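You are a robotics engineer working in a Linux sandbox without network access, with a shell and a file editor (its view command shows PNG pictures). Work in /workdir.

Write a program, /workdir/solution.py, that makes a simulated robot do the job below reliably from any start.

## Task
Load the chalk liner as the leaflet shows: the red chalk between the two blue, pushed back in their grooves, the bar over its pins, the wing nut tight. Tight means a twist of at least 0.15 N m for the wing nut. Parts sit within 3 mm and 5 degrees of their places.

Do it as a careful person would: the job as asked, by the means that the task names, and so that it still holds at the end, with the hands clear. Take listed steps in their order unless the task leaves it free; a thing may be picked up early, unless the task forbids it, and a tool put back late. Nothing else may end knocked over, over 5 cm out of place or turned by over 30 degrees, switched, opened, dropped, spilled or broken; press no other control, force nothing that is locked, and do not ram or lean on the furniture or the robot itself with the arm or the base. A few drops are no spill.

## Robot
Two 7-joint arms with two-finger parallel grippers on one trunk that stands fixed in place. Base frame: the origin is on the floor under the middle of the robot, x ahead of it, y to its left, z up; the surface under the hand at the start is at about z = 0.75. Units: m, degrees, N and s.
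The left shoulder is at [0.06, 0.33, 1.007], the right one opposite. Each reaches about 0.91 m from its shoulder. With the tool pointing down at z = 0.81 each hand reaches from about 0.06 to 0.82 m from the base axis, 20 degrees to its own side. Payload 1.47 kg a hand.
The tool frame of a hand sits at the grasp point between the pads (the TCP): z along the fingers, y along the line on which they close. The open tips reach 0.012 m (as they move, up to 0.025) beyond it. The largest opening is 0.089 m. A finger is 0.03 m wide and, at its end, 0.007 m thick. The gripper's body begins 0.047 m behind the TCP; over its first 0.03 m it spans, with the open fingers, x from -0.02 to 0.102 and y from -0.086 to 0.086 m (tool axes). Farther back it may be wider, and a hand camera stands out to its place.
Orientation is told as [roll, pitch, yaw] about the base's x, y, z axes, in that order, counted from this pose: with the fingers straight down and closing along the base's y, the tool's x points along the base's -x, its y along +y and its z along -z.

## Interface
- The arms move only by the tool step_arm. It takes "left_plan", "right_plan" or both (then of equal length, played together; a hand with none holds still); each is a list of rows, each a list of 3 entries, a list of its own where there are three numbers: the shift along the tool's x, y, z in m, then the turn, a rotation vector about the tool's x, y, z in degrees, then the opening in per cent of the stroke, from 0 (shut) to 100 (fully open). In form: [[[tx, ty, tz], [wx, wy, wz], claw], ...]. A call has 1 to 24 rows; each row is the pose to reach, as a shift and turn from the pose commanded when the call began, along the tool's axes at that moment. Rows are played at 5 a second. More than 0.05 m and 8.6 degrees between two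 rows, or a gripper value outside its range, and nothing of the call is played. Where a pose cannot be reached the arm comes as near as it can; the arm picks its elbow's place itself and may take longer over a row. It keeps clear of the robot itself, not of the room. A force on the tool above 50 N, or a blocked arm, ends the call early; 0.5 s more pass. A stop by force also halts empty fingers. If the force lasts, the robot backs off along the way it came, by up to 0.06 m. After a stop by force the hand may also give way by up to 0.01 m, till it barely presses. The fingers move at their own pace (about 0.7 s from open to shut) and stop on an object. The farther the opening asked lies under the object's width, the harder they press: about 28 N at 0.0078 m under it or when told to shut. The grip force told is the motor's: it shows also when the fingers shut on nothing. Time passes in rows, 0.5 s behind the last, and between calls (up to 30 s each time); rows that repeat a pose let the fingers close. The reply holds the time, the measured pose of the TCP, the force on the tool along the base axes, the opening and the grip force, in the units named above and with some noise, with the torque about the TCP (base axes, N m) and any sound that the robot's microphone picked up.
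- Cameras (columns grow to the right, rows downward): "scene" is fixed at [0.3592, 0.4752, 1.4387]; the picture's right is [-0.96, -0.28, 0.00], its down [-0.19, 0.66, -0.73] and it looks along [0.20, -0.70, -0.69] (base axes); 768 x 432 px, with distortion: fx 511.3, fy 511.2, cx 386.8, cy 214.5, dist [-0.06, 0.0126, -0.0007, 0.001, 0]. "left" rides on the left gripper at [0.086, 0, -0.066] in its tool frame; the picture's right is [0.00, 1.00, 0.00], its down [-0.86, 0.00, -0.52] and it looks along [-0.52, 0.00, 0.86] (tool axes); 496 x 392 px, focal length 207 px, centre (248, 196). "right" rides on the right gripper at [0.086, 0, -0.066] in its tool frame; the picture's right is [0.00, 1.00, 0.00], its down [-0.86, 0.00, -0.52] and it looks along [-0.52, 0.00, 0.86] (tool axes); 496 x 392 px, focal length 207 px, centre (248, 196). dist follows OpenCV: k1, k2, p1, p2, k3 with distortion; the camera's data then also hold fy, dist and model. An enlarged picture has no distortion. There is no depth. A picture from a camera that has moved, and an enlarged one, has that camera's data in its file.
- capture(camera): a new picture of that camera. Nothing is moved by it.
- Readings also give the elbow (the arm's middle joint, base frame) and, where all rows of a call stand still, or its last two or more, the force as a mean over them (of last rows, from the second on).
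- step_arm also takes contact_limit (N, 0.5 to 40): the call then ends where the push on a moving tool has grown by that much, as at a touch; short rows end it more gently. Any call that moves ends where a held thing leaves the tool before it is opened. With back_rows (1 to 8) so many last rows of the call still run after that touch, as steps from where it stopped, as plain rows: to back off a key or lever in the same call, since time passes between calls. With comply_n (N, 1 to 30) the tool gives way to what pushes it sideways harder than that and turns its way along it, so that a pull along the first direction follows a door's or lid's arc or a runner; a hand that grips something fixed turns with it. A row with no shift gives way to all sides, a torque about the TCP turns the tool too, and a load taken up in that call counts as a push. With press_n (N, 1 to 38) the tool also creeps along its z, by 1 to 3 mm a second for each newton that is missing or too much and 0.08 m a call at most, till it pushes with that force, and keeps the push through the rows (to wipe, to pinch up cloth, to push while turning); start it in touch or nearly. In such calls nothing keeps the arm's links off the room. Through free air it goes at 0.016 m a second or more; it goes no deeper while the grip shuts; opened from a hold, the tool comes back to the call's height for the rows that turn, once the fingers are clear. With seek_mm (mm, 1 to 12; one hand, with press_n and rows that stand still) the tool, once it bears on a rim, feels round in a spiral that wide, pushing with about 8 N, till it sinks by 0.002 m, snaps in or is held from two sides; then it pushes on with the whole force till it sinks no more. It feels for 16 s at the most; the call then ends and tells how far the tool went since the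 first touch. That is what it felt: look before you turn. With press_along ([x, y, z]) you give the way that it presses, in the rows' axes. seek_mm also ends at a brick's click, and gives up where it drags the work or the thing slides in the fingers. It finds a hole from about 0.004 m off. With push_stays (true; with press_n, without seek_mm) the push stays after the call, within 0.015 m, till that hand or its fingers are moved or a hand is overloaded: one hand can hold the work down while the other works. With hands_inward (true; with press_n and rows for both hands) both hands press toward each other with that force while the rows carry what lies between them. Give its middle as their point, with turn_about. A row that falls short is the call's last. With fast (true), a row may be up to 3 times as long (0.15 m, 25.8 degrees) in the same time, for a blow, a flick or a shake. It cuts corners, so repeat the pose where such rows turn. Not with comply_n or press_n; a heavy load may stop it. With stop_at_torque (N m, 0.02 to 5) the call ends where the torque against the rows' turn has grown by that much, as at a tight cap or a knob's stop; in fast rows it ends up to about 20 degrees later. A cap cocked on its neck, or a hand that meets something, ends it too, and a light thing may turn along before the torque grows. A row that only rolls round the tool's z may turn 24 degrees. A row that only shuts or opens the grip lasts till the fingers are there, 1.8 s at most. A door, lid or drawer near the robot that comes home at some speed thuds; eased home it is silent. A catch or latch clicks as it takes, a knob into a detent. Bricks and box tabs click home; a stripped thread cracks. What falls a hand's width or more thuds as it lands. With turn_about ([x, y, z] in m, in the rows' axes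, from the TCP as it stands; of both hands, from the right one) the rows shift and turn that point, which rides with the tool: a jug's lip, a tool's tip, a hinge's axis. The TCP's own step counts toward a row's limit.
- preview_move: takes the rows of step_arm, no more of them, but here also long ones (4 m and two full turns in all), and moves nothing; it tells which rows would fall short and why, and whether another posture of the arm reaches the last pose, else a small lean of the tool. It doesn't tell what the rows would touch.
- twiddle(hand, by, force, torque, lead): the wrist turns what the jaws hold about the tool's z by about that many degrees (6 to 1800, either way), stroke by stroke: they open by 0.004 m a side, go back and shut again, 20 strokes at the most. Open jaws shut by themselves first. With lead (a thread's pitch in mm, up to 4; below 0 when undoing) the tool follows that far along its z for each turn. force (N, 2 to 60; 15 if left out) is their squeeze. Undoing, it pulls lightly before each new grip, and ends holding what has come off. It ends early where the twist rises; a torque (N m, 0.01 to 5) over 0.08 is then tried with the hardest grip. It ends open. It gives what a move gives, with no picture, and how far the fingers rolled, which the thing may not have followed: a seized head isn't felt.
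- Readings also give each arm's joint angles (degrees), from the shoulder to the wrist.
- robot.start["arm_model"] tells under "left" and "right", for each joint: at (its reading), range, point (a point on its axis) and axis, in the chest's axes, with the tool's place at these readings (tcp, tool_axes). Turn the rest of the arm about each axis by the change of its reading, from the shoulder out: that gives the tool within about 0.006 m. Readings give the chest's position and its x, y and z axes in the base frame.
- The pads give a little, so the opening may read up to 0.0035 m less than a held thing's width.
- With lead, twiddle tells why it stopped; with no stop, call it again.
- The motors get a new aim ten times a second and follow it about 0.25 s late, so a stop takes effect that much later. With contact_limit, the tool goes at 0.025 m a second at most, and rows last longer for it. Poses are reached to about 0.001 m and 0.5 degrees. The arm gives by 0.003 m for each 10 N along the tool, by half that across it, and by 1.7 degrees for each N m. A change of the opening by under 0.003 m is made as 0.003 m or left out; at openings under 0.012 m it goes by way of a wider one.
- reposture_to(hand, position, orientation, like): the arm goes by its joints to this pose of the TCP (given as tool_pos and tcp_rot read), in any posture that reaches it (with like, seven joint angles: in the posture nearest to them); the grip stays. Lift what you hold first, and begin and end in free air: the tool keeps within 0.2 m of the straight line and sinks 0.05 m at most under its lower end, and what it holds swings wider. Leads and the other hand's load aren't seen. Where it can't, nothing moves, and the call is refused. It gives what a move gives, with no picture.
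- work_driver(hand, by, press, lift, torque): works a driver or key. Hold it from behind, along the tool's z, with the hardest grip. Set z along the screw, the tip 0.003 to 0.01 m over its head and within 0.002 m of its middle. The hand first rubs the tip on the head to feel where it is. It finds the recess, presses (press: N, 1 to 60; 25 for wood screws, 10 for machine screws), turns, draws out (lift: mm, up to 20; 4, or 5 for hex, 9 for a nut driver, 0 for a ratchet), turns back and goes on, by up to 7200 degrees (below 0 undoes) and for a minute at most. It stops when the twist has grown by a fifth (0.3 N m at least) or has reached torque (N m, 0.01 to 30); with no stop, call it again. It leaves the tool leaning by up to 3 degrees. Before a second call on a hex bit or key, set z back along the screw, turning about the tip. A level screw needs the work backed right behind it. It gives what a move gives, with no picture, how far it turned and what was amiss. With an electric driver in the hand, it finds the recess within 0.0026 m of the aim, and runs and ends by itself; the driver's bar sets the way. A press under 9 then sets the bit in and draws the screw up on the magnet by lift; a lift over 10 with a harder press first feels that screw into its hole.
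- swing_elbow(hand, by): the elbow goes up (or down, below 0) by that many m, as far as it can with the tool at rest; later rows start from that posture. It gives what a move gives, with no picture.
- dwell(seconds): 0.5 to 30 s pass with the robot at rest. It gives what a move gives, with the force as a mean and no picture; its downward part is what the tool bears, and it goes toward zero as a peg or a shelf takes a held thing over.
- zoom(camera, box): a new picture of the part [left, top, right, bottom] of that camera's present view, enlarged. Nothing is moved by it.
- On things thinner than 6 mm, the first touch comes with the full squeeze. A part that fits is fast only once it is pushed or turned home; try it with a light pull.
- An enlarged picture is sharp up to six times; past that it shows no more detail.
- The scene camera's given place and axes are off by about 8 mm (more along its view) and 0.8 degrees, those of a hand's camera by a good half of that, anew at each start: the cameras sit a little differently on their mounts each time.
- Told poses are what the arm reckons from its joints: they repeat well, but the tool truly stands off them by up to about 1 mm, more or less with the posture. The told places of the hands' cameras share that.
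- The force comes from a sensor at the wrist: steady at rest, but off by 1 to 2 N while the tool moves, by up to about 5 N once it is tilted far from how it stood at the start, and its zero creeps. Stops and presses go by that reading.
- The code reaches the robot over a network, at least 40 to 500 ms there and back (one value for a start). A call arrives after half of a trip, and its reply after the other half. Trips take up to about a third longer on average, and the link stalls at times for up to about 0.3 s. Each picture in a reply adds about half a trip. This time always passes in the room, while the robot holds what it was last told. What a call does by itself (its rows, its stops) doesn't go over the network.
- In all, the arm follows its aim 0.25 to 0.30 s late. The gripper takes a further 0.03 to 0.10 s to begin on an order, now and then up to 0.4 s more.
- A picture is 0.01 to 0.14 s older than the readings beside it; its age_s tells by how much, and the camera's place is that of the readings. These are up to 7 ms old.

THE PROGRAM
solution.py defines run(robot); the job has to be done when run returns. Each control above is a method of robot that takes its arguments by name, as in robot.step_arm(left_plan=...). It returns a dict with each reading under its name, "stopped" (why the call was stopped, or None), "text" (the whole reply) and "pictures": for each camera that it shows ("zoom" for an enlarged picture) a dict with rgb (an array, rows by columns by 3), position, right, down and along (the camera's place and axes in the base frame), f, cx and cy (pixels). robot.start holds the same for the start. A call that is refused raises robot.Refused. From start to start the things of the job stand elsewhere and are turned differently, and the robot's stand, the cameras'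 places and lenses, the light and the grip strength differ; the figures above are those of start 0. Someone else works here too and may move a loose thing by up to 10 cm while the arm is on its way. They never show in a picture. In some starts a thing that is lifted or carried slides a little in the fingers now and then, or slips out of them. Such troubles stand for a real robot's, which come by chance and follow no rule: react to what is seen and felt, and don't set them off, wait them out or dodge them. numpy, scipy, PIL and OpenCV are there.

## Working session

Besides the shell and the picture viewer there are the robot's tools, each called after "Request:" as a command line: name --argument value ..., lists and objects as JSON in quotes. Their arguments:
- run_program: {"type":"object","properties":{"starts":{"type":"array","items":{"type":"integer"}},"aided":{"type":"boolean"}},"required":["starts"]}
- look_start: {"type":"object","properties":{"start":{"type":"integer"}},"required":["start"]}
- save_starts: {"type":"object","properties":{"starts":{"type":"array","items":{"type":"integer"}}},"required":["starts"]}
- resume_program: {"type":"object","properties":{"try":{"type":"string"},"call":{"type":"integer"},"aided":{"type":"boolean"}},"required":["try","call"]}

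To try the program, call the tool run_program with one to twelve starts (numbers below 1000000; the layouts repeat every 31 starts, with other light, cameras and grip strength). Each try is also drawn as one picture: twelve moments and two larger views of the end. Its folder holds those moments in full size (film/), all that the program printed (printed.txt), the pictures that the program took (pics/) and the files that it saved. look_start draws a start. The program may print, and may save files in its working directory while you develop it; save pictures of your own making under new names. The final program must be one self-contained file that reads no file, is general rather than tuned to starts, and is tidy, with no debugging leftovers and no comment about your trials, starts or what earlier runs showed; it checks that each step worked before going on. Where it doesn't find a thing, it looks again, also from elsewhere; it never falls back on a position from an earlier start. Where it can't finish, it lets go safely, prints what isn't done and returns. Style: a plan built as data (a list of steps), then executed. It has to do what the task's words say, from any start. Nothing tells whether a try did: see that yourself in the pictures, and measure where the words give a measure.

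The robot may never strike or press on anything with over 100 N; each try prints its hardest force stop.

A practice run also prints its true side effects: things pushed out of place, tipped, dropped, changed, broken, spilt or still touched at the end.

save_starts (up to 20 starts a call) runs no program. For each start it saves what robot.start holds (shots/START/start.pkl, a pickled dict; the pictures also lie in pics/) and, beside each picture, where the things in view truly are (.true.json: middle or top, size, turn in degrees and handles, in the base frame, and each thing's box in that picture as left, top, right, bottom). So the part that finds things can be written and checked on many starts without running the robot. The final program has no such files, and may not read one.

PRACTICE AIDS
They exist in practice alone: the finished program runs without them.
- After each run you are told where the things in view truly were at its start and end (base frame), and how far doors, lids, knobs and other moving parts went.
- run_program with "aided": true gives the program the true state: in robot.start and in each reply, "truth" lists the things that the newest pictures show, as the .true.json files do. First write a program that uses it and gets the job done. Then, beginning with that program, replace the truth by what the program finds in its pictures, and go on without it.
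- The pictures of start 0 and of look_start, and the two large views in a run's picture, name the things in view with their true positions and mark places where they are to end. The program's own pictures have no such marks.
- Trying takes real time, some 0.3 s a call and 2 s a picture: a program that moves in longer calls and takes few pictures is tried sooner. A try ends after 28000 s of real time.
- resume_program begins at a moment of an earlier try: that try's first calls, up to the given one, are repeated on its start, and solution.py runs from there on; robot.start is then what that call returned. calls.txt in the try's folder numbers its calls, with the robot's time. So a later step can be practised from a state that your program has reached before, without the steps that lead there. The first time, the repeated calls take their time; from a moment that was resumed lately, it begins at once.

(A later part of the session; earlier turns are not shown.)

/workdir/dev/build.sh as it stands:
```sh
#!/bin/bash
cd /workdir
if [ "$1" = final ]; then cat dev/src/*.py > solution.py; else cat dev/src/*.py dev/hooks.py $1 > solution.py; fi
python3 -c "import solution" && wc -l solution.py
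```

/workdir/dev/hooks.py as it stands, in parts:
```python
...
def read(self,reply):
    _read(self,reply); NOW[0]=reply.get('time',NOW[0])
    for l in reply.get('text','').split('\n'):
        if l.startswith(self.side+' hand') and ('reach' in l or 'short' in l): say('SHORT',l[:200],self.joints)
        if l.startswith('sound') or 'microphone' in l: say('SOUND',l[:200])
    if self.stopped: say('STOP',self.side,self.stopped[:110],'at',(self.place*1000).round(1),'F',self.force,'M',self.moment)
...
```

```bash
cd /workdir; cat dev/src/e_cell.py dev/src/f_handle.py
```

```text
# --------------------------------------------------------------- the workplace and its things

TABLE_ABOUT = 0.75
LOOKING_HEIGHT, OVERVIEW_HEIGHT = 0.10, 0.19
# How far a fit may move a thing: three shifts (mm) and three turns (degrees).
RESTING, TUMBLED = (5, 5, 0.3, 0.6, 0.6, 5), (5, 5, 7, 14, 14, 5)
Load = namedtuple("Load", "hand part held grip")


def around(shape, pose, margin):
    """Points that enclose a shape with a margin."""
    return np.vstack([apply(pose, shape.points) + margin * way for way in (X, -X, Y, -Y)])


class Cell:
    """The two hands, what is known of the things, and the ways to look at them and move among them."""

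    def __init__(self, robot):
        self.robot = robot
        self.right, self.left = self.hands = Hand(robot, "right"), Hand(robot, "left")
        self.board = None
        self.holder, self.bar, self.nut = Holder("holder"), Bar("bar"), Nut("wing nut", brass)
        self.chalks = [Chalk("blue chalk", blue), Chalk("red chalk", red), Chalk("blue chalk", blue)]
        self.parts = [self.holder, *self.chalks, self.bar, self.nut]
        self.parked = set()
        self.load = None
        self.clamped = False
        self.sides = cycle((-100, 100, 0))

    def things(self, *but):
        if self.load:
            self.load.part.pose = self.load.hand.pose @ self.load.held
        return [(BOARD, self.board)] + [(part.shape, part.pose) for part in self.parts
                                        if part.pose is not None and part not in but]

    def level(self, part, points, share=100):
        """The height of what may lie under this part at these points; with none, the board's."""
        if points is None:
            return self.board[2, 3]
        above = self.parts[[type(other) for other in self.parts].index(type(part)):]
        heights = [shape.height(apply(inv(pose), points)) + pose[2, 3] for shape, pose in self.things(*above)]
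        return max(np.percentile(np.max(heights, axis=0).clip(min=0), share, method="lower"),
                   self.board[2, 3] - BOARD_THICKNESS)

    def room(self, tool, opening, *but):
        """The least room around the hand at this pose; the gripper's body has to keep farther off."""
        least = np.inf
        for shape, pose in [(SURROUNDINGS, self.board), *self.things(*but)]:
            least = min(least, gap(fingers_at(opening), tool, shape, pose),
                        gap(GRIPPER, tool, shape, pose, 25 * MM) - 6 * MM)
            if least < 0:
                break
        return least

    # ---- moving about

    def passable(self, hand, start, goal):
        """Whether the straight way between two poses is within reach and clear of everything."""
        carried = self.load[1:2] if self.load else ()
        for tool in hand.route(start, goal, 0.02)[::-2]:
            if hand.spare_reach(tool) < 2 * MM or self.room(tool, max(hand.asked, hand.opening), *carried) < 7 * MM:
                return False
            if carried and any(gap(carried[0].shape, tool @ self.load.held, shape, pose) < 10 * MM
                               for shape, pose in self.things(*carried)):
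                return False
        return True

    def travel(self, hand, goal, within=2 * MM):
        """Brings a hand to a pose over the things, on the lowest way that is clear."""
        for other in self.hands:
            if other is not hand or (hand.cramped and not self.load):
                self.park(other)
        self.parked.discard(hand)
        lowest = self.board[2, 3] + (0.064 if self.load else 0.075)
        for lift, inward in product(np.arange(0, 0.16, 0.012), (0, 0.06)):
            ends = [raised(end, max(0, lowest + lift - end[2, 3])) for end in (hand.pose, goal)]
            vias = [hand.drawn_in(end, inward) for end in ends] if inward else []
            way = [ends[0], *vias, ends[1]]
            if all(self.passable(hand, a, b) for a, b in zip(way, way[1:])):
                break
        else:
            way = [hand.drawn_in(raised(end, max(0, lowest + 0.1 - end[2, 3]))) for end in (hand.pose, goal)]
        step = 0.02 if self.load else 0.04
        for pose in way:
            if min(norm(hand.pose - pose), norm(goal - pose)) > MM:
                hand.go(pose, 8 * MM, step)
        hand.go(goal, within, step)

    def park(self, hand):
        """Takes a hand up and aside, out of the other one's way, with the arm in a roomy posture."""
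        if hand in self.parked:
            return
        rest = tool_pose(hand.shoulder + (0.39, -0.17 * hand.sense, 0), -90 * hand.sense)
        if hand.place[2] < TABLE_ABOUT + 0.15:
            hand.move(raised(hand.pose, 0.05))
            hand.move(hand.drawn_in(raised(hand.pose, 0.06), 0.05))
        hand.move(rest)
        if hand.joints[1] < 30 or hand.cramped or hand.off(rest)[0] > 0.02:
            hand.reposture(rest)
        if hand.off(rest)[0] > 0.02:
            raise Setback(f"the {hand.side} hand does not get out of the way")
        self.parked.add(hand)

    def viewpoint(self, hand, target, height, wrist):
        """A pose from which the hand's camera looks down on a point, and how poor it is."""
        options = []
        for yaw in range(0, 360, 20):
            wish = tool_pose(target + height * Z, yaw) @ shift(x=-0.45 * height)
            tool = hand.drawn_in(wish)
            x, y, z = apply(inv(tool @ CAMERA), target)
            if hand.can(tool) and self.room(tool, STROKE) > 10 * MM:
                options.append((abs(hand.wrist_at(tool) - wrist) / 200 + norm(tool - wish) / 0.04
                                + 4 * max(0, abs(x / z) - 0.5) + 8 * max(0, abs(y / z + 0.3) - 0.35), tool))
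        return min(options, key=lambda option: option[0], default=(np.inf, None))

    def look_at(self, target, height, wrist=None):
        """Brings the handiest camera over a point, the wrist near that angle or as it is; gives its hand."""
        options = [(*self.viewpoint(hand, target, height, hand.wrist if wrist is None else wrist), hand)
                   for hand in self.hands]
        _, tool, hand = min(options, key=lambda option: option[0] + 1.5 * (option[2] in self.parked))
        if tool is None:
            raise Setback("no camera can be brought there")
        hand.asked = STROKE
        self.travel(hand, tool, 10 * MM)
        return hand

    # ---- finding things

    def possible(self, part, pose):
        """Whether the part could lie there: not on the leaflet, and not where its twin is."""
        place = apply(pose, part.shape.middle)
        x, y, _ = apply(inv(self.board), place)
        twins = [other for other in self.parts
                 if other is not part and other.name == part.name and other.pose is not None]
        return (-0.35 < x < BOARD.high[0] and abs(y) < 0.42
                and all(norm((other.place - place)[:2]) > 8 * MM for other in twins))

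    def fit(self, part, views, pose, slack):
        """The part's fit at rest near a pose; it may turn out to lie higher or aslant."""
        others = self.things(part)
        rests = part.rests(pose, partial(self.level, part))
        found = best_of(fit(views, part.shape, rest, slack, others, part.colour)
                        for rest in (rests if slack is RESTING else rests[:1]))
        slide = part.slide(views, found.pose, others)
        if abs(slide) > 2 * MM:
            found = fit(views, part.shape, found.pose @ shift(slide), slack, others, part.colour)
        aslant = np.abs(apply(rests[0], part.shape.points) - apply(pose, part.shape.points)).max() > 2 * MM
        if found.score < 0.52 and (aslant or found.score > 0.2) and slack is RESTING and part is not self.holder:
            tumbled = fit(views, part.shape, pose if aslant else found.pose, TUMBLED, others, part.colour)
            found = tumbled if tumbled.score > found.score + 0.12 else found
        if found.count < 25 or not part.shown(views, found.pose, others) or not self.possible(part, found.pose):
            return found._replace(score=0.0)
        return found._replace(pose=part.tidy(found.pose))

    def candidates(self, part, views):
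        """Fits of the part anywhere in the pictures, the best first."""
        groups = (group for group in part.guesses(views, partial(self.level, part)) if self.possible(part, group[0]))
        found = []
        for group in islice(groups, 5):
            slack, used = RESTING, views
            if part is self.nut:
                place = apply(group[0], NUT.middle)
                slack, used = (*RESTING[:5], 16), [max(views, key=lambda view: view.detail(place))]
            found.append(best_of(self.fit(part, used, pose, slack) for pose in group))
            if part is self.nut and found[-1].score > GOOD_FIT:
                break
        return sorted(found, key=lambda one: -one.score)

    def still_there(self, part, view):
        """Brings the part's pose up to date if the picture shows it about where it was."""
        found = self.fit(part, [view], part.pose, RESTING)
        if found.score > GOOD_FIT:
            self.update(part, found.pose)
        return found.score > GOOD_FIT

    def update(self, part, pose):
        """Notes a part's new pose; what lies on the holder goes along with that."""
        if part is self.holder and part.pose is not None:
            carried = self.load.part if self.load else None
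            for other in self.parts[1:]:
                if other.pose is not None and other is not carried:
                    x, y, z = apply(inv(part.pose), other.place)
                    if abs(x) < 0.045 and -0.075 < y < 0 and GROOVE_FLOOR < z:
                        other.pose = pose @ inv(part.pose) @ other.pose
        part.pose = pose

    def follow_board(self, view):
        """Keeps up with the board, which lies loose on the table."""
        found = fit([view], MAT, self.board, (6, 6, 0.1, 0.1, 0.1, 2), self.things()[1:], green)
        if found.count < 40:
            return
        if found.score < GOOD_FIT:
            rough = find_mat([view], self.board[2, 3] + MAT_TOP)
            found = fit([view], MAT, rough.pose, (15, 15, 0.1, 0.1, 0.1, 4), self.things()[1:], green)
        moved = norm(apply(found.pose, MAT.points) - apply(self.board, MAT.points), axis=1).max()
        if found.score > GOOD_FIT and moved > 3 * MM:
            self.board = shift(*found.pose[:2, 3], self.board[2, 3]) @ turn(z=azimuth(found.pose[:3, 0]))

    def confirm(self, part):
        """Takes a close look where the part is thought to be; tells whether it was found there."""
        for _ in range(2):
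            aim = part.place
            hand = self.look_at(aim, LOOKING_HEIGHT)
            view = hand.close_up(around(part.shape, part.pose, 18 * MM))
            found = [self.fit(part, [view], part.pose, RESTING)]
            if found[0].score < 0.6 or (part is self.nut and part.pose[2, 2] < 0.9):
                found += self.candidates(part, [view])[:1]
            best = best_of(found)
            if best.score < GOOD_FIT:
                return False
            self.update(part, best.pose)
            if norm(part.place - aim) < 12 * MM:
                break
        return True

    def locate(self, part):
        """Finds a part: where it was last seen, else around there, else all over the workplace.

        Each search looks from another side than the one before it.
        """
        last = [] if part.pose is None else [part.place]
        if last and self.confirm(part):
            return
        spots = apply(self.board, box((0.06, -0.07, -0.2), (-0.2, 0, 0.2), (0,)))
        spots = sorted(spots, key=lambda spot: norm(spot - (last or [apply(self.board, 0.1 * X)])[0]))
        wrist = next(self.sides)
        for spot in [*last, *spots]:
            hand = self.look_at(spot, OVERVIEW_HEIGHT, wrist)
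            views = [hand.picture()]
            self.follow_board(views[0])
            if part.colour:
                views.append(hand.close_up(spot + box((-0.11, 0.11), (-0.12, 0.12), (0,))))
            for found in self.candidates(part, views)[:2]:
                if found.score > 0.3:
                    self.update(part, found.pose)
                    if self.confirm(part):
                        return
        part.pose = None
        raise Setback(f"the {part.name} is nowhere to be seen")


# ------------------------------------------------------------------- picking up, putting down

# tool: the pose in which the part is taken; held: the part's pose in the tool's frame after that.
Grip = namedtuple("Grip", "cost tool held hold opening")
HOVER = 30 * MM
NUT_LEAN = 22       # a nut let go at this angle from upright falls onto its foot
RAKE = 40 * MM      # how far a part that lies out of reach is drawn in at a time


def grips(part, pose, holds):
    """Ways to take the part as it lies, the best first; whether they are free is not yet known."""
    found = []
    for hold, side in product(holds, (1, -1)):
        point, line = apply(pose, hold.point), side * pose[:3, :3] @ hold.line
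        if abs(line[2]) > 0.48:
            continue
        across = unit(np.cross(line, -Z))
        square = frame(axes=np.c_[across, line, np.cross(across, line)])
        for tilt, lean in product((0, 6, -6, 12, -12, 24, -24, 36, -36, -48, -60), hold.leans):
            axes = square @ turn(x=lean) @ turn(y=tilt)
            squared = frame(point, rot(swing(line, axes[:3, 1]))) @ frame(-point) @ pose
            for aside, (rank, depth) in product(hold.asides, enumerate(hold.depths)):
                tool = frame(point) @ axes @ shift(-aside * MM, 0, depth * MM - tip_reach(hold.width))
                held = part.tidy(inv(tool) @ squared, -Z)
                cost = (hold.cost + abs(tilt) / 12 + abs(lean) / 7 + 0.4 * rank + 0.03 * abs(aside)
                        + 0.4 * (abs(aside) > 11) + (apply(held, part.shape.middle)[0] < -15 * MM))
                found.append(Grip(cost, tool, held, hold, hold.width + 10 * MM))
    return sorted(found, key=lambda grip: grip.cost)


def able_hands(cell, *tools):
    """The hands that can come down to all of these poses, the one that is at work first."""
    return [hand for hand in sorted(cell.hands, key=lambda hand: hand in cell.parked)
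            if all(hand.can(tool) and hand.can(raised(tool, HOVER)) for tool in tools)]


def plan(cell, part, pose, goals, suits=None):
    """The best (hand, grip, goal) that takes the part from this pose to one of the goals, or None."""
    for grip in filter(suits, grips(part, pose, part.holds)):
        if able_hands(cell, grip.tool) and free(cell, part, grip, grip.tool):
            for hand, goal in product(able_hands(cell, grip.tool), goals):
                tool = goal @ inv(grip.held)
                if hand.can(tool) and hand.can(raised(tool, HOVER)) and free(cell, part, grip, tool):
                    return hand, grip, goal
    return None


def free(cell, part, grip, tool, margin=0.7 * MM):
    """Whether the fingers have room to come down at this pose, and to shut."""
    return cell.room(tool, grip.hold.width, part) > margin and all(
        cell.room(raised(tool, height), grip.opening, part) > margin + height / 8 for height in (0, 8 * MM, HOVER))


def lay_bys(cell, part, rests):
    """Poses in which the part could be put down on the free table in front of the board."""
    poses = []
    for y, yaw, rest in product((0.06, -0.03, 0.15), range(0, 360, 30), rests):
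        pose = cell.board @ shift(-0.16, y) @ turn(z=yaw) @ rest @ frame(-part.shape.middle)
        pose = raised(pose, cell.board[2, 3] - BOARD_THICKNESS - part.bottom(pose))
        if all(gap(part.shape, pose, *thing) > 12 * MM for thing in cell.things(part)):
            poses.append(pose)
    return poses


def ledges(cell):
    """Poses in which the nut lies on the board's front edge, its lower wing sticking out over it.

    The pads end short of the fingertips, so only there can they get behind that wing's tip.
    """
    nut, poses = cell.nut, []
    for y, side, same in product((0.07, 0.135, -0.15), (90, -90), nut.symmetries):
        pose = cell.board @ shift(BOARD.low[0] + 11.5 * MM, y) @ turn(y=-16) @ turn(x=side) @ same
        pose = raised(pose, cell.board[2, 3] - nut.bottom(pose))
        if all(gap(NUT, pose, *thing) > 12 * MM for thing in cell.things(nut)[1:]):
            poses.append(pose)
    return poses


def straddle(cell, part, hand, grip):
    """Lowers the open fingers round the part, looking once more from above it and once down there.

    Gives the part's pose in the tool's frame as it will be when they are shut.
    """
    def look():
        before = apply(part.pose, grip.hold.point)
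        if not cell.still_there(part, hand.close_up(around(part.shape, part.pose, 10 * MM))):
            raise Setback(f"the {part.name} is no longer where it was")
        if abs(part.pose[2, :3] @ grip.hold.line - planned[2, :3] @ grip.hold.line) > 0.2:
            raise Setback(f"the {part.name} has rolled")
        return apply(part.pose, grip.hold.point) - before

    hand.asked, planned = grip.opening, part.pose
    cell.travel(hand, raised(grip.tool, HOVER))
    moved, point = look(), apply(part.pose, grip.hold.point)
    tool = frame(point) @ turn(z=rotvec(part.pose @ inv(planned))[2]) @ frame(moved - point) @ grip.tool
    if not free(cell, part, grip, tool, -0.5 * MM):
        raise Setback(f"there is no room beside the {part.name}")
    hand.go(raised(tool, 14 * MM), 0.7 * MM)
    if hand.feel(tool, 3) and hand.place[2] > tool[2, 3] + 1.5 * MM:
        raise Setback(f"the fingers met something on their way to the {part.name}")
    moved = look()
    if norm(moved) > 3.5 * MM:
        raise Setback(f"the {part.name} has moved")
    return frame((moved + tool[:3, 3] - hand.place) @ tool[:3, :3] * (1, 0, 1)) @ grip.held


def shut(hand, part, grip, least):
    """Shuts the fingers, which have to stop between the least width and the planned one."""
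    hand.jaws(grip.hold.width - grip.hold.squeeze)
    if not hand.holding or not least < hand.opening < grip.hold.width + 1.5 * MM:
        hand.jaws(grip.opening)
        raise Setback(f"the fingers did not shut on the {part.name}")


def lift(cell, load):
    cell.load = load
    if load.hand.feel(raised(load.hand.pose, 15 * MM), 6, step=4 * MM):
        raise Setback(f"the {load.part.name} does not come up")


def pick(cell, part, hand, grip):
    held = straddle(cell, part, hand, grip)
    shut(hand, part, grip, grip.hold.width - 4 * MM)
    lift(cell, Load(hand, part, held, grip))
    check_load(cell)


def check_load(cell, view=None):
    """Makes sure that the part is still in the fingers, and measures how it sits there."""
    hand, part, held, grip = cell.load
    others = cell.things(part)[1:]
    if not hand.holding:
        raise Setback(f"the {part.name} has left the fingers")
    view = view or hand.close_up(around(part.shape, hand.pose @ held, 8 * MM))
    found = best_of(fit([view], part.shape, view.tool @ held, slack, others, part.colour, view.tool[:3, :3],
                        grip.hold.point) for slack in grip.hold.shifts)
    if found.score < 0.33:
        raise Setback(f"the {part.name} sits oddly in the fingers")
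    cell.load = cell.load._replace(held=part.tidy(inv(view.tool) @ found.pose, -Z))
    part.pose = hand.pose @ cell.load.held


def let_go(cell):
    """Opens the fingers and takes the hand up off the part."""
    hand, part, held, grip = cell.load
    cell.load = None
    part.pose = part.rests(part.tidy(hand.pose @ held), partial(cell.level, part))[0]
    hand.jaws(grip.opening)
    hand.move(raised(hand.pose, HOVER), 10 * MM)


def set_down(cell):
    """Lowers what is carried till it touches what is under it, and lets go."""
    hand, part, held, _ = cell.load
    above_table = part.bottom(hand.pose @ held) - cell.board[2, 3] + BOARD_THICKNESS
    hand.feel(raised(hand.pose, -above_table - 3 * MM), 2.5, step=2.5 * MM)
    let_go(cell)


def put_down(cell, goal):
    """Takes what is carried to a pose on the table or the board."""
    hand, part = cell.load[:2]
    cell.travel(hand, raised(goal, 22 * MM) @ inv(cell.load.held))
    check_load(cell)
    tool = goal @ inv(cell.load.held)
    if not hand.can(tool) or cell.room(tool, hand.opening, part) < -MM:
        tool = frame(goal[:3, 3] - part.pose[:3, 3]) @ hand.pose
    hand.move(raised(tool, 10 * MM), 5 * MM)
    set_down(cell)


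def carry_to_table(cell):
    """Takes what is held over a free spot of the table, turning it as little as it can."""
    hand, part, held, _ = cell.load
    hand.move(raised(hand.pose, HOVER), 10 * MM)
    spots = lay_bys(cell, part, [frame(axes=(hand.pose @ held)[:3, :3])])
    tools = [tool for tool in (raised(spot, HOVER) @ inv(held) for spot in spots)
             if hand.can(tool) and cell.room(raised(tool, 3 * MM - HOVER), hand.opening, part) > 0]
    if tools:
        cell.travel(hand, min(tools, key=lambda tool: hand.off(tool)[1]))


def scoop(cell, part):
    """Takes a part that offers no proper hold to the table, between jaws from any side that has room.

    Tells whether there was such a side; wide and slanting jaws would only squeeze the part out.
    """
    holds, middle = [], part.feet.mean(axis=0)
    for yaw in range(0, 180, 10):
        line = rot(Z * yaw)[:, 0] @ part.pose[:3, :3]
        along = (part.shape.points - middle) @ line
        width = np.ptp(along)
        if width < 70 * MM:
            holds.append(Hold(middle + line * (along.max() - width / 2), line, width, width, (5.2, 3.5),
                              width / (20 * MM), leans=(0,)))
    ways = grips(part, part.pose, holds)
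    for grip in ways:
        if grip.cost < ways[0].cost + 2.5 and able_hands(cell, grip.tool) and free(cell, part, grip, grip.tool):
            hand = able_hands(cell, grip.tool)[0]
            held = straddle(cell, part, hand, grip)
            shut(hand, part, grip, 2 * MM)
            lift(cell, Load(hand, part, held, grip))
            carry_to_table(cell)
            set_down(cell)
            return True
    return False


def rakings(cell, part):
    """Ways to draw a part inward with a corner of the shut fingers: (catch, hand, tool, pull), the best first."""
    claw, points, found = fingers_at(0), apply(part.pose, part.shape.at), []
    for hand, yaw, tilt in product(cell.hands, range(-60, 61, 20), (12, 24, 36)):
        along = turn(z=yaw)
        pull = -RAKE * along[:3, 0]
        slant = along @ tool_pose((0, 0, 0), 180) @ turn(y=tilt) @ shift(FINGER_HALF, 0, -tip_reach(0))
        if not hand.can(raised(frame(part.place) @ slant, HOVER)) or any(
                gap(part.shape, frame(pull * share + 3 * MM * Z) @ part.pose, *thing) < MM
                for share, thing in product((0.3, 0.6, 1), cell.things(part))):
            continue
        for corner in box(np.arange(-4, 25, 2), np.arange(-12, 13, 3), (2, 4, 6, 8)) * MM:
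            tool = shift(*part.place[:2], part.bottom(part.pose)) @ frame(apply(along, corner)) @ slant
            if claw.distance(apply(inv(tool), points), 2 * MM).min() > MM:
                caught = claw.distance(apply(inv(frame(pull / 5) @ tool), points)) < -0.5 * MM
                found.append((caught.mean() * along[0, 0], hand, tool, pull))
    return sorted((way for way in found if way[0] > 0.005), key=lambda way: -way[0])


def rake(cell, part):
    """Draws a part that no jaws can take toward the robot."""
    for _, hand, tool, pull in rakings(cell, part):
        if hand.can(raised(tool, HOVER)) and all(cell.room(frame(pull * share) @ tool, 0, part) > MM
                                                 for share in (0, 0.5, 1)):
            hand.asked, before = STROKE / 2, part.place
            cell.travel(hand, raised(tool, HOVER))
            if not cell.still_there(part, hand.close_up(around(part.shape, part.pose, 10 * MM))):
                raise Setback(f"the {part.name} is no longer where it was")
            tool = frame((part.place - before) * LEVEL) @ tool
            hand.jaws(0)
            hand.go(raised(tool, 14 * MM), 0.7 * MM)
            hand.feel(tool, 2.5, step=2 * MM)
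            hand.feel(frame(pull) @ hand.pose, 5)
            hand.move(raised(hand.pose, HOVER), 10 * MM)
            part.pose = frame(pull / 2) @ part.pose
            return
    raise Setback(f"the {part.name} lies where no hand can take it")


def set_aside(cell, part, seats=(), suits=None):
    """Moves the part to the table, to where it can be taken for one of the seats.

    A nut that lies on its side is stood up there, if need be by way of the board's edge.
    """
    if part is cell.nut and part.pose[2, 2] < 0.7:
        standing = lay_bys(cell, part, [turn(x=lean) for lean in (NUT_LEAN, -NUT_LEAN)])
        move = plan(cell, part, part.pose, standing, tips_only) or plan(cell, part, part.pose, ledges(cell))
    else:
        handy = (pose for pose in lay_bys(cell, part, [np.eye(4)])
                 if not seats or plan(cell, part, pose, seats, suits))
        move = plan(cell, part, part.pose, list(islice(handy, 16)))
    if move:
        pick(cell, part, *move[:2])
        put_down(cell, move[2])
    elif not scoop(cell, part):
        rake(cell, part)


def fetch(cell, part, seats, suits):
    """Takes the part with a grip that suits one of its seats on the holder, and gives that seat."""
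    for _ in range(8):
        cell.locate(part)
        goals = [cell.holder.pose @ seat for seat in seats]
        move = plan(cell, part, part.pose, goals, suits)
        if move:
            pick(cell, part, *move[:2])
            return inv(cell.holder.pose) @ move[2]
        set_aside(cell, part, goals, suits)
    raise Setback(f"the {part.name} could not be taken so as to fit")


def tips_only(grip):
    return grip.hold is Nut.tips
```

```bash
cd /workdir; cat dev/src/g_steps.py dev/src/z_plan.py
```

```text
# ------------------------------------------------------------------------------ the steps

def find_board(cell):
    """The board's rough pose, from the first pictures or else from pictures taken for it."""
    pictures = cell.robot.start["pictures"]
    views = [View(pictures["scene"])] + [View(pictures[hand.side], None, hand.opening) for hand in cell.hands]
    found = find_mat(views, TABLE_ABOUT + BOARD_THICKNESS + MAT_TOP)
    for hand in cell.hands:
        if found.score < 0.25:
            hand.go(tool_pose((0.5, -0.15 * hand.sense, 1.05), -90 * hand.sense), 10 * MM)
            views.append(hand.picture())
            cell.parked.discard(hand)
            cell.park(hand)
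            found = find_mat(views, TABLE_ABOUT + BOARD_THICKNESS + MAT_TOP)
    if found.score < 0.25:
        raise Setback("the board with its green mat is nowhere to be seen")
    cell.board = found.pose


def prepare(cell, side):
    """Calibrates a hand: its camera on the mat's edges, its height by a touch on the table."""
    hand = getattr(cell, side)
    hand.mount, hand.balance, hand.asked = np.eye(4), np.ones(3), STROKE
    over = cell.board[:3, 3] + (-0.03, 0, 0.17)
    first = tool_pose(over, azimuth(over - hand.shoulder) - 40 * hand.sense)
    cell.travel(hand, hand.drawn_in(first), 10 * MM)
    views = []
    for quarter in range(4):
        if quarter:
            hand.spin(90 * hand.sense)
        hand.rest(2)
        views.append(hand.picture())
    rough = find_mat(views, cell.board[2, 3] + MAT_TOP)
    if rough.score < 0.25:
        raise Setback("the mat is not under the hand")
    cell.board, hand.asked = rough.pose, 0

    spot = apply(cell.board, (-0.15, 0, 0))
    spot[2] = TABLE_ABOUT + tip_reach(0)
    touch = tool_pose(spot, azimuth(spot - hand.shoulder) + 90 * hand.sense)
    cell.travel(hand, raised(touch, 0.03))
    touched = hand.feel(raised(touch, -0.03), 2.5)
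    top = hand.place[2] - tip_reach(0) + BOARD_THICKNESS
    hand.go(raised(hand.pose, 0.05), 10 * MM)
    if not touched:
        raise Setback("the table was not felt")

    hand.mount, cell.board, miss = calibrate(views, raised(cell.board, top - cell.board[2, 3]))
    if miss > 0.5:
        raise Setback("the pictures of the mat do not agree")
    hand.balance = colour_balance(views, cell.board)
    for view in views:
        view.rgb *= hand.balance
    for part in cell.parts:
        if part.pose is None:
            found = cell.candidates(part, views)
            part.pose = found[0].pose if found and found[0].score > 0.4 else None


def on_holder(cell, part, seat):
    """How the part lies off its seat: its shift along the holder's axes, and its angle."""
    if part.pose is None:
        return np.full(3, np.inf), np.inf
    poses = [part.tidy(inv(cell.holder.pose) @ part.pose) @ symmetry for symmetry in part.symmetries]
    return poses[0][:3, 3] - seat[:3, 3], min(norm(rotvec(inv(seat) @ pose)) for pose in poses)


def head_view(cell, hand):
    """A close picture of the holder's head and what is on it; brings the holder's pose up to date."""
    holder = cell.holder
    view = hand.close_up(apply(holder.pose, box((-58, 58), (-108, 30), (5, 32)) * MM))
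    for angle in (0, -9, 9, -18, 18):
        found = cell.fit(holder, [view], holder.pose @ NUT_SEAT @ turn(z=angle) @ inv(NUT_SEAT), RESTING)
        if found.score > GOOD_FIT:
            cell.update(holder, found.pose)
            return view
    raise Setback("the holder is no longer where it was")


def aim(cell, pose):
    """Brings what is carried to a pose in the holder's frame, correcting by what the camera sees."""
    hand = cell.load.hand
    for _ in range(3):
        check_load(cell, head_view(cell, hand))
        tool = cell.holder.pose @ pose @ inv(cell.load.held)
        distance, angle = hand.off(tool)
        if distance > 0.4 * MM or angle > 0.7:
            hand.go(tool, 0.5 * MM, step=5 * MM)
        if distance < 2 * MM and angle < 2:
            return


def lower(cell, pose, force, step):
    """Lowers what is carried to a pose in the holder's frame; tells how far above it that ended."""
    hand = cell.load.hand
    tool = cell.holder.pose @ pose @ inv(cell.load.held)
    hand.feel(raised(hand.pose, tool[2, 3] - hand.place[2]), force, step)
    return hand.place[2] - tool[2, 3]


def seen_at(cell, part, seat):
    """Whether a fresh look shows the part near its seat; brings its pose up to date."""
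    if norm(on_holder(cell, part, seat)[0]) > 30 * MM:
        return False
    hand = cell.look_at(apply(cell.holder.pose, (0, -45 * MM, HOLDER_TOP)), LOOKING_HEIGHT)
    return cell.still_there(part, head_view(cell, hand))


def ready_holder(cell):
    """Finds the holder, takes off it what has fallen onto it, and sees that it is within reach."""
    cell.locate(cell.holder)
    for part, placed in ((cell.nut, nut_is_on), (cell.bar, bar_is_on)):
        for _ in range(3):
            if part.pose is None or gap(part.shape, part.pose, HOLDER, cell.holder.pose) > 3 * MM or placed(cell):
                break
            cell.locate(part)
            if gap(part.shape, part.pose, HOLDER, cell.holder.pose) <= 3 * MM and not placed(cell):
                set_aside(cell, part)
    draw_holder_in(cell)


def draw_holder_in(cell):
    """Slides the holder nearer by its handle if it lies where no hand could turn the nut."""
    def spare(pose):
        return max(hand.spare_reach(tool_pose(apply(pose, (0, STUD_Y, 0.085)), 0)) for hand in cell.hands)

    holder, goal = cell.holder, cell.holder.pose
    if spare(goal) > 12 * MM:
        return
    while spare(goal) < 22 * MM:
        goal = frame(-5 * MM * X) @ goal
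    move = plan(cell, holder, holder.pose, [goal])
    if not move:
        raise Setback("the holder lies out of reach")
    hand, grip, _ = move
    held = straddle(cell, holder, hand, grip)
    shut(hand, holder, grip, grip.hold.width - 6 * MM)
    hand.feel(frame(goal[:3, 3] - holder.pose[:3, 3]) @ hand.pose, 10)
    cell.update(holder, hand.pose @ held)
    hand.jaws(grip.opening)
    hand.go(raised(hand.pose, HOVER), 5 * MM, step=10 * MM)
    cell.locate(holder)


def push_back(cell, chalk, seat, short):
    """Pushes a chalk along its groove with the side of the shut fingers."""
    seat = cell.holder.pose @ seat
    for hand, yaw in product(cell.hands, (180, 0)):
        home = seat @ shift(-CHALK_HALF - FINGER_HALF + MM, 0, tip_reach(0) - 4 * MM) @ turn(z=yaw) @ DOWN
        start = frame(-seat[:3, 0] * (short + 9 * MM)) @ home
        if hand.can(raised(start, HOVER)) and hand.can(home):
            hand.asked = 0
            cell.travel(hand, raised(start, HOVER))
            if not hand.feel(start, 3):
                hand.feel(home, 8, step=2 * MM)
                chalk.pose = seat
                hand.go(start)
            hand.go(raised(start, HOVER), 5 * MM)
            return
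    raise Setback(f"no hand reaches the end of the {chalk.name}")


def chalk_is_in(cell, groove):
    """Whether the chalk lies right back in its groove; one that lies short of that is pushed back."""
    chalk, seat = cell.chalks[groove], CHALK_SEATS[groove]
    for _ in range(3):
        if not seen_at(cell, chalk, seat):
            return False
        (aside, along, up), angle = on_holder(cell, chalk, seat)
        if abs(aside) > 2 * MM or abs(up) > 2 * MM or angle > 3.5 or along > 1.5 * MM:
            return False
        if along > (-2.2 if cell.clamped else -1.3) * MM:
            return True
        if cell.clamped:
            stroke(cell, LOOSENING, cell.nut.place)
        push_back(cell, chalk, seat, -along)
    return False


def seat_chalk(cell, groove):
    """Lays a chalk in its groove a little short of the end, and slides it back."""
    chalk = cell.chalks[groove]
    if chalk_is_in(cell, groove):
        return
    if chalk.pose is None or norm(on_holder(cell, chalk, CHALK_SEATS[groove])[0]) < 30 * MM:
        cell.locate(chalk)
        if chalk_is_in(cell, groove):
            return
    if norm(on_holder(cell, cell.bar, BAR_SEAT)[0]) < 10 * MM:
        if nut_is_on(cell):
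            raise Setback(f"the {chalk.name} is out of its groove under the screwed-on bar")
        cell.locate(cell.bar)
        set_aside(cell, cell.bar)
    seat = fetch(cell, chalk, [CHALK_SEATS[groove] @ end for end in chalk.symmetries], lambda grip: grip.cost < 3)
    hand, short = cell.load.hand, shift(y=-5 * MM) @ seat
    cell.travel(hand, cell.holder.pose @ raised(short, 22 * MM) @ inv(cell.load.held))
    aim(cell, raised(short, 9 * MM))
    if lower(cell, raised(short, 0.6 * MM), 2.5, 2 * MM) > 2 * MM:
        raise Setback(f"the {chalk.name} does not go into its groove")
    check_load(cell, head_view(cell, hand))
    along = on_holder(cell, chalk, seat)[0][1]
    hand.feel(frame(cell.holder.pose[:3, 1] * (0.8 * MM - along)) @ hand.pose, 5, step=1.5 * MM)
    let_go(cell)
    if not chalk_is_in(cell, groove):
        raise Setback(f"the {chalk.name} does not lie in its groove")


def bar_is_on(cell):
    if not seen_at(cell, cell.bar, BAR_SEAT):
        return False
    off, angle = on_holder(cell, cell.bar, BAR_SEAT)
    return norm(off[:2]) < 2 * MM and abs(off[2]) < 1.8 * MM and angle < 3


def seat_bar(cell):
    """Lowers the bar over the stud and the pins, its wide side to the chalks, and lets it down."""
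    if bar_is_on(cell):
        return
    fetch(cell, cell.bar, [raised(BAR_SEAT, 4 * MM)], lambda grip: grip.cost < 1.5)
    over = raised(BAR_SEAT, STUD_TOP + 4 * MM + BAR_HALF[2] - BAR_SEAT[2, 3])
    hand = cell.load.hand
    cell.travel(hand, cell.holder.pose @ raised(over, 8 * MM) @ inv(cell.load.held))
    for _ in range(4):
        aim(cell, over)
        if lower(cell, raised(BAR_SEAT, -MM), 3, 2 * MM) < 7 * MM:
            break
        hand.go(cell.holder.pose @ over @ inv(cell.load.held), step=5 * MM)
    else:
        raise Setback("the bar does not go over its pins")
    let_go(cell)
    cell.bar.pose = cell.holder.pose @ BAR_SEAT
    if not bar_is_on(cell):
        raise Setback("the bar does not lie flat over its pins")


def check_chalks(cell):
    for groove, chalk in enumerate(cell.chalks):
        if not chalk_is_in(cell, groove):
            raise Setback(f"the {chalk.name} is not back in its groove")


# ---- the wing nut

WRIST_RANGE = 150               # strokes keep the wrist within so many degrees of its middle
WINGS_FREE = 50 * MM            # the opening at which the fingers pass round the wings
# A kind of stroke: its angle (clockwise), the angle of each row, the push that keeps the loose holder
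# from turning along, and the twist that ends it (N m).  Tightening goes to twice the twist asked for.
Stroke = namedtuple("Stroke", "angle step press twist")
RUNNING, TIGHTENING, LOOSENING = Stroke(180, 20, 12, 0.12), Stroke(180, 8, 28, 0.30), Stroke(-60, 5, 35, 0.8)


def nut_height(cell):
    return on_holder(cell, cell.nut, NUT_SEAT)[0][2]


def nut_is_on(cell):
    """Whether a fresh look shows the nut upright on the stud."""
    if norm(on_holder(cell, cell.nut, NUT_SEAT)[0]) > 20 * MM:
        return False
    return on_stud(cell, cell.look_at(cell.nut.place, LOOKING_HEIGHT))


def on_stud(cell, hand):
    """Whether the hand's camera shows the nut on the stud; brings its height and turn up to date."""
    def on_axis(height, pose):
        seat = cell.holder.pose @ raised(NUT_SEAT, height)
        return seat @ turn(z=azimuth(pose[:3, 0]) - azimuth(seat[:3, 0]))

    head_view(cell, hand)
    highest = STUD_TOP - NUT_SEAT[2, 3]
    guess = on_axis(np.clip(nut_height(cell), 0, highest), cell.nut.pose)
    view = hand.close_up(around(NUT, guess, 8 * MM))
    found = fit([view], NUT, guess, (1.2, 1.2, 2, 1.5, 1.5, 20), cell.things(cell.nut)[1:], brass)
    # One picture tells the distance least well: slide the fit along the line of sight onto the stud.
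    ray = unit(apply(found.pose, NUT.middle) - view.eye)
    place = found.pose[:3, 3] + ray * ((guess - found.pose)[:2, 3] @ ray[:2]) / (ray[:2] @ ray[:2] + 0.08)
    off = apply(inv(cell.holder.pose @ NUT_SEAT), place)
    if found.score < 0.4 or norm(off[:2]) > 2 * MM or off[2] > highest + 1.5 * MM or found.pose[2, 2] < 0.99:
        return False
    cell.nut.pose = on_axis(off[2], found.pose)
    return True


def start_nut(cell):
    """Sets the nut on the stud; where the thread does not take, it tries a little to either side."""
    if nut_is_on(cell):
        return
    cell.clamped = False
    fetch(cell, cell.nut, [NUT_START @ turn(z=yaw) for yaw in range(0, 360, 30)], square_pinch)
    hand = cell.load.hand
    start = min((NUT_START @ turn(z=yaw) for yaw in range(0, 360, 5)),
                key=lambda seat: abs(hand.wrist_at(cell.holder.pose @ seat @ inv(cell.load.held)) + 120))
    cell.travel(hand, cell.holder.pose @ raised(start, 12 * MM) @ inv(cell.load.held))
    for aside in (0, 1.3, -1.3, 2.6, -2.6):
        aim(cell, start @ shift(aside * MM, 0, 4 * MM))
        if thread_takes(cell, start):
            break
        hand.move(raised(hand.pose, 5 * MM))
    else:
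        raise Setback("the nut does not take the thread")
    cell.nut.pose, cell.load = hand.pose @ cell.load.held, None
    hand.jaws(WINGS_FREE)
    if not on_stud(cell, hand):
        raise Setback("the nut has not stayed on the stud")


def square_pinch(grip):
    return grip.hold is Nut.pinch and grip.held[2, 2] < -0.999 and abs(grip.held[0, 3]) < MM


def thread_takes(cell, start):
    """Lowers the nut onto the stud, turns it a little and tries it with a light pull."""
    def inch(way):
        hand.play([(Z * way, np.zeros(3))] * 4)

    hand = cell.load.hand
    hand.rest()
    free_air = hand.force[2]
    if lower(cell, raised(start, -6 * MM), 2, 1.5 * MM) < MM:
        return False
    hand.spin(50, 10, press_n=4, stop_at_torque=RUNNING.twist, turn_about=cell.load.held[:3, 3].tolist())
    seated = hand.place[2]
    for _ in range(12):
        inch(-MM)
        if hand.force[2] < free_air - 0.5:
            inch(MM)
            return True
        if hand.place[2] > seated + 2 * MM:
            break
    return False


def take_wings(cell, way):
    """Shuts the fingers on the wings of the nut on the stud, the wrist ready for a stroke that way."""
    def pinch(hand):
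        place = apply(cell.nut.pose, Nut.pinch.point) + (tip_reach(0) - 2.8 * MM) * Z
        return min((tool_pose(place, azimuth(cell.nut.pose[:3, 0]) + half) for half in (0, 180)),
                   key=lambda tool: abs(way * hand.wrist_at(tool) + WRIST_RANGE - 95))

    def check(hand):
        if not on_stud(cell, hand):
            raise Setback("the nut is not on the stud")

    hand = max(cell.hands, key=lambda hand: min(hand.spare_reach(pinch(hand)), 20 * MM)
               + 12 * MM * (hand not in cell.parked))
    hand.asked = WINGS_FREE
    if hand.off(pinch(hand))[0] > 9 * MM:
        cell.travel(hand, raised(pinch(hand), HOVER))
        check(hand)
        hand.feel(pinch(hand), 3)
    else:
        hand.spin(hand.wrist_at(pinch(hand)) - hand.wrist_at(hand.pose))
        hand.go(pinch(hand))
    check(hand)
    tool = pinch(hand)
    if hand.off(tool)[0] > 0.4 * MM or hand.off(tool)[1] > 1.5:
        hand.go(tool, 0.6 * MM, step=4 * MM)
    hand.jaws(0)
    if not hand.holding or hand.opening > 4.5 * MM:
        hand.jaws(WINGS_FREE)
        raise Setback("the fingers did not shut on the wings")
    return hand


def stroke(cell, kind, home):
    """Turns the nut by one stroke and gives the angle; notes whether the twist ended it.

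    The loose holder creeps a little with each stroke, so it is drawn back till the nut is at home.
    """
    way = np.sign(kind.angle)
    hand = take_wings(cell, way)
    held, start, place = inv(hand.pose) @ cell.nut.pose, hand.wrist, hand.place
    hand.rest(5, press_n=kind.press)
    stopped = hand.spin(way * min(abs(kind.angle), WRIST_RANGE - way * hand.wrist), kind.step,
                        press_n=kind.press, stop_at_torque=kind.twist)
    cell.clamped, angle = "torque" in (stopped or ""), hand.wrist - start
    hand.ease()
    astray = (home - hand.place) * LEVEL
    if norm(astray) > 8 * MM:
        hand.feel(frame(unit(astray) * 8 * MM) @ hand.pose, 6, step=2 * MM)
    cell.update(cell.holder, frame((hand.place - place) * LEVEL) @ cell.holder.pose)
    cell.nut.pose = hand.pose @ held
    hand.jaws(WINGS_FREE)
    hand.move(raised(hand.pose, 5 * MM))
    return angle


def run_nut_down(cell, height):
    """Screws the nut on lightly till it stands so high above the bar."""
    home = cell.nut.place
    for _ in range(30):
        if cell.clamped or nut_height(cell) < height:
            return
        stroke(cell, RUNNING, home)
    raise Setback("the nut does not run down the stud")


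def tighten(cell):
    """Turns the nut till the twist is reached, and makes sure that it is reached again at once."""
    reached, home = False, cell.nut.place
    for _ in range(20):
        if stroke(cell, TIGHTENING, home) < 25 and reached and cell.clamped:
            return
        reached = cell.clamped
    raise Setback("the nut does not come tight")


def check_all(cell):
    """The last look: every part in its place."""
    check_chalks(cell)
    if not bar_is_on(cell):
        raise Setback("the bar does not lie flat over its pins")
    if not cell.clamped or not nut_is_on(cell) or nut_height(cell) > 3.5 * MM:
        raise Setback("the nut is not tight on the bar")


def hands_clear(cell):
    for hand in cell.hands:
        cell.park(hand)


def make_safe(cell):
    """After a setback: sets down what is still held, frees the hands and looks for what fell."""
    load = cell.load
    if load and load.hand.holding:
        try:
            if load.part is not cell.nut or norm(on_holder(cell, cell.nut, NUT_START)[0]) > 10 * MM:
                carry_to_table(cell)
        finally:
            set_down(cell)
        return
    cell.load = None
    for hand in cell.hands:
        if hand.place[2] < TABLE_ABOUT + 0.1:
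            hand.move(raised(hand.pose, HOVER), 10 * MM)
    if load:
        cell.locate(load.part)


# ------------------------------------------------------------------------------- the plan

# After a setback the plan goes on from the step named by resume; steps that are done only look.
Step = namedtuple("Step", "name action arguments setbacks resume")
READY = "the holder found and clear"

PLAN = [
    Step("the board found", find_board, (), 1, None),
    Step("the left hand calibrated", prepare, ("left",), 2, None),
    Step("the right hand calibrated", prepare, ("right",), 2, None),
    Step(READY, ready_holder, (), 5, None),
    Step("a blue chalk back in the far groove", seat_chalk, (2,), 8, READY),
    Step("the red chalk back in the middle groove", seat_chalk, (1,), 8, READY),
    Step("a blue chalk back in the near groove", seat_chalk, (0,), 8, READY),
    Step("the bar over its pins", seat_bar, (), 10, READY),
    Step("the chalks still right back", check_chalks, (), 3, READY),
    Step("the wing nut on its thread", start_nut, (), 12, READY),
    Step("the wing nut run half way down", run_nut_down, (4.2 * MM,), 5, READY),
    Step("the loose chalks not crept out", check_chalks, (), 3, READY),
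    Step("the wing nut run down", run_nut_down, (1.6 * MM,), 5, READY),
    Step("the chalks right back before they are clamped", check_chalks, (), 3, READY),
    Step("the wing nut tight", tighten, (), 4, READY),
    Step("every part seen in its place", check_all, (), 2, READY),
    Step("the hands clear", hands_clear, (), 2, None),
]


def attempt(action, *arguments):
    """Carries out an action; tells whether it went through."""
    try:
        action(*arguments)
    except Setback as setback:
        print("  setback:", setback)
        return False
    except (ArithmeticError, LookupError, TypeError, ValueError, cv2.error) as fault:
        print("  setback: the pictures or readings made no sense:", repr(fault))
        return False
    return True


def run(robot):
    cell, names = Cell(robot), [step.name for step in PLAN]
    setbacks, number = Counter(), 0
    while number < len(PLAN):
        step = PLAN[number]
        if attempt(step.action, cell, *step.arguments):
            print("done:", step.name)
            number += 1
            continue
        setbacks[step.name] += 1
        attempt(make_safe, cell)
        if setbacks[step.name] > step.setbacks:
            attempt(hands_clear, cell)
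            print("NOT DONE:", "; ".join(names[number:]))
            return
        number = names.index(step.resume or step.name)
```

```bash
cd /workdir; cp -r dev/src /tmp/src_034; dev/build.sh final; awk 'length>120 {print FILENAME": "FNR": "length}' solution.py; python3 - <<'E'
import ast,re,collections
s=open('solution.py').read()
t=ast.parse(s)
names=collections.Counter(re.findall(r'[A-Za-z_]\w*',s))
defs=set()
for n in ast.walk(t):
    if isinstance(n,(ast.FunctionDef,ast.ClassDef)): defs.add(n.name)
    if isinstance(n,ast.Name) and isinstance(n.ctx,ast.Store): defs.add(n.id)
    if isinstance(n,ast.Attribute) and isinstance(n.ctx,ast.Store): defs.add(n.attr)
    if isinstance(n,ast.alias): defs.add(n.asname or n.name)
loads=collections.Counter()
for n in ast.walk(t):
    if isinstance(n,ast.Name) and isinstance(n.ctx,ast.Load): loads[n.id]+=1
    if isinstance(n,ast.Attribute) and isinstance(n.ctx,ast.Load): loads[n.attr]+=1
print([d for d in defs if loads[d]==0])
# unused locals / args per function
for f in ast.walk(t):
    if isinstance(f,ast.FunctionDef):
        st={n.id for n in ast.walk(f) if isinstance(n,ast.Name) and isinstance(n.ctx,ast.Store)}|{a.arg for a in f.args.args}
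        ld={n.id for n in ast.walk(f) if isinstance(n,ast.Name) and isinstance(n.ctx,ast.Load)}
        u=st-ld-{'_','self'}
        if u: print(f.name,u)
E
cat dev/hooks.py
```

```text
1936 solution.py
['_', '__init__', 'run', 'moment']
tidy {'up'}
shown {'pose', 'views', 'others'}
slide {'pose', 'views', 'others'}
blobs {'count'}


# ======== development hooks ========
import pickle, time, traceback
LOG=[]; NOW=[0.0]; TRUTH=[None]; CELL=[None]
def _p6(p): return ' '.join('%.1f'%v for v in np.r_[p[:3,3]*1000,rotvec(p)])
def say(*a): print('[%6.1f]'%NOW[0],*a,flush=True)
_read=Hand.read
def read(self,reply):
    _read(self,reply); NOW[0]=reply.get('time',NOW[0])
    for l in reply.get('text','').split('\n'):
        if l.startswith(self.side+' hand') and ('reach' in l or 'short' in l): say('SHORT',l[:200],self.joints)
        if l.startswith('sound') or 'microphone' in l: say('SOUND',l[:200])
    if self.stopped: say('STOP',self.side,self.stopped[:110],'at',(self.place*1000).round(1),'F',self.force,'M',self.moment)
Hand.read=read
_view=Hand._view
def view_(self,pic):
    v=_view(self,pic); v.n=len(LOG)
    c=CELL[0]
    LOG.append(dict(t=NOW[0],side=self.side,mount=self.mount,w=self.opening,pic={**{k:pic[k] for k in pic if k!='rgb'},'jpg':cv2.imencode('.jpg',pic['rgb'],[1,96])[1]},fits=[],
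        board=c.board,parts=[p.pose for p in c.parts]))
    return v
Hand._view=view_
_cinit=Cell.__init__
def cinit(self,robot): _cinit(self,robot); CELL[0]=self
Cell.__init__=cinit
_NAMES={id(HOLDER):'HOLDER',id(CHALK):'CHALK',id(BAR):'BAR',id(NUT):'NUT',id(MAT):'MAT'}
_fit=fit
def fit(views,shape,pose,slack,*a,**k):
    f=_fit(views,shape,pose,slack,*a,**k)
    if len(views)==1 and hasattr(views[0],'n'): LOG[views[0].n]['fits'].append((_NAMES[id(shape)],pose,tuple(slack),f.pose,f.score,f.count))
    return f
_st=Cell.still_there
def st(self,part,view,*a):
    old=part.pose; n0=len(LOG[view.n]['fits']); r=_st(self,part,view,*a); fs=max(LOG[view.n]['fits'][n0:],key=lambda f:f[4])
    say('  see',part.name,'#%d'%view.n,r,'score %.2f n %d'%fs[4:6],'moved',((part.pose-old)[:3,3]*1000).round(1),'at',_p6(part.pose)); return r
Cell.still_there=st
_cf=Cell.confirm
def cf(self,part):
    r=_cf(self,part); say('  confirm',part.name,'#%d'%(len(LOG)-1),r,'best %.2f'%max([f[4] for f in LOG[-1]['fits']] or [0]),_p6(part.pose)); return r
Cell.confirm=cf
_cl=check_load
def check_load(cell,view=None):
    _cl(cell,view); say('  held #%d'%(len(LOG)-1),_p6(cell.load.held),'score',['%.2f'%f[4] for f in LOG[-1]['fits'][-2:]],'w %.1f'%(cell.load.hand.opening*1000),np.round(cell.load.hand.joints))
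_pick=straddle
def straddle(cell,part,hand,grip):
    say('pick',part.name,hand.side,'cost %.2f'%grip.cost,'w %.1f'%(grip.hold.width*1000),'tool',(grip.tool[:3,3]*1000).round(1),'z',grip.tool[:3,2].round(2),'x',grip.tool[:3,0].round(2),'held',_p6(grip.held),np.round(hand.joints)); return _pick(cell,part,hand,grip)
_pd=put_down
def put_down(cell,goal):
    t=goal@inv(cell.load.held); say('put_down',_p6(goal),'tool z',t[:3,2].round(2),'x',t[:3,0].round(2),'wrist_at %.0f'%cell.load.hand.wrist_at(t)); _pd(cell,goal)
_dr=scoop
def scoop(cell,part): say('scoop',part.name); return _dr(cell,part)
_rk=rake
def rake(cell,part): say('rake',part.name); _rk(cell,part); h=[h for h in cell.hands if h not in cell.parked][0]; say('  raked',h.side,_p6(h.pose),np.round(h.joints))
_oh=on_holder
def on_holder(cell,part,seat):
    r=_oh(cell,part,seat)
    if norm(r[0])<0.03: say('  on_holder',part.name,(r[0]*1000).round(2),'%.1f'%r[1])
    return r
_lo=lower
def lower(*a):
    r=_lo(*a); say('  lower ended %.1f above'%(r*1000)); return r
_pb=push_back
def push_back(cell,chalk,seat,short): say('push_back',chalk.name,short); _pb(cell,chalk,seat,short)
_spin=Hand.spin
def spin(self,angle,*a,**k):
    w,z=self.wrist,self.place.copy(); r=_spin(self,angle,*a,**k)
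    say('  spin %.0f'%angle,{n:v for n,v in k.items() if n!='turn_about'},'wrist %.0f -> %.0f'%(w,self.wrist),'moved',((self.place-z)*1000).round(2),'z %.1f'%(self.place[2]*1000),'F',self.force,'M',self.moment,'w %.1f'%(self.opening*1000)); return r
Hand.spin=spin
_rp=Hand.reposture
def rp(self,goal): q=self.joints; _rp(self,goal); say('  reposture',self.side,q,'->',self.joints)
Hand.reposture=rp
_os=on_stud
def on_stud(cell,hand):
    r=_os(cell,hand); fs=LOG[-1]['fits'][-1]; say('  on_stud #%d'%(len(LOG)-1),r,'score %.2f n %d'%fs[4:6],_p6(inv(cell.holder.pose@NUT_SEAT)@fs[3]),'h %.2f'%(inv(cell.holder.pose@NUT_SEAT)@cell.nut.pose*1000)[2,3],'holder',_p6(cell.holder.pose)); return r
_hv=head_view
def head_view(cell,hand):
    old=cell.holder.pose; v=_hv(cell,hand); fs=LOG[-1]['fits'][-1]
    say('  see holder #%d'%v.n,'score %.2f n %d'%fs[4:6],'moved',((cell.holder.pose-old)[:3,3]*1000).round(1),'at',_p6(cell.holder.pose)); return v
_play=Hand.play
def play(self,rows,**k):
    r=_play(self,rows,**k)
    if CELL[0] and CELL[0].load and CELL[0].load.part is CELL[0].nut and norm(rows[-1][0])<0.002 and norm(rows[-1][1])<0.01: say('    play',(rows[-1][0]*1000).round(2),'z %.1f'%(self.place[2]*1000),'F',self.force)
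    return r
Hand.play=play
_ease=Hand.ease
def ease(self): _ease(self); say('    ease z %.1f'%(self.place[2]*1000),'F',self.force,'M',self.moment)
Hand.ease=ease
_at=attempt
def attempt(action,*a):
    say('==',action.__name__,a[1:])
    def wrapped(*a):
        try: action(*a)
        except Setback: raise
        except Exception: print('FAULT',traceback.format_exc()); raise
    return _at(wrapped,*a)
_run=run
def run(robot):
    np.set_printoptions(suppress=True,linewidth=200)
    try: _run(robot)
    except Exception: traceback.print_exc(); print(traceback.format_exc())
    finally: pickle.dump(LOG,open('log.pkl','wb'))
```

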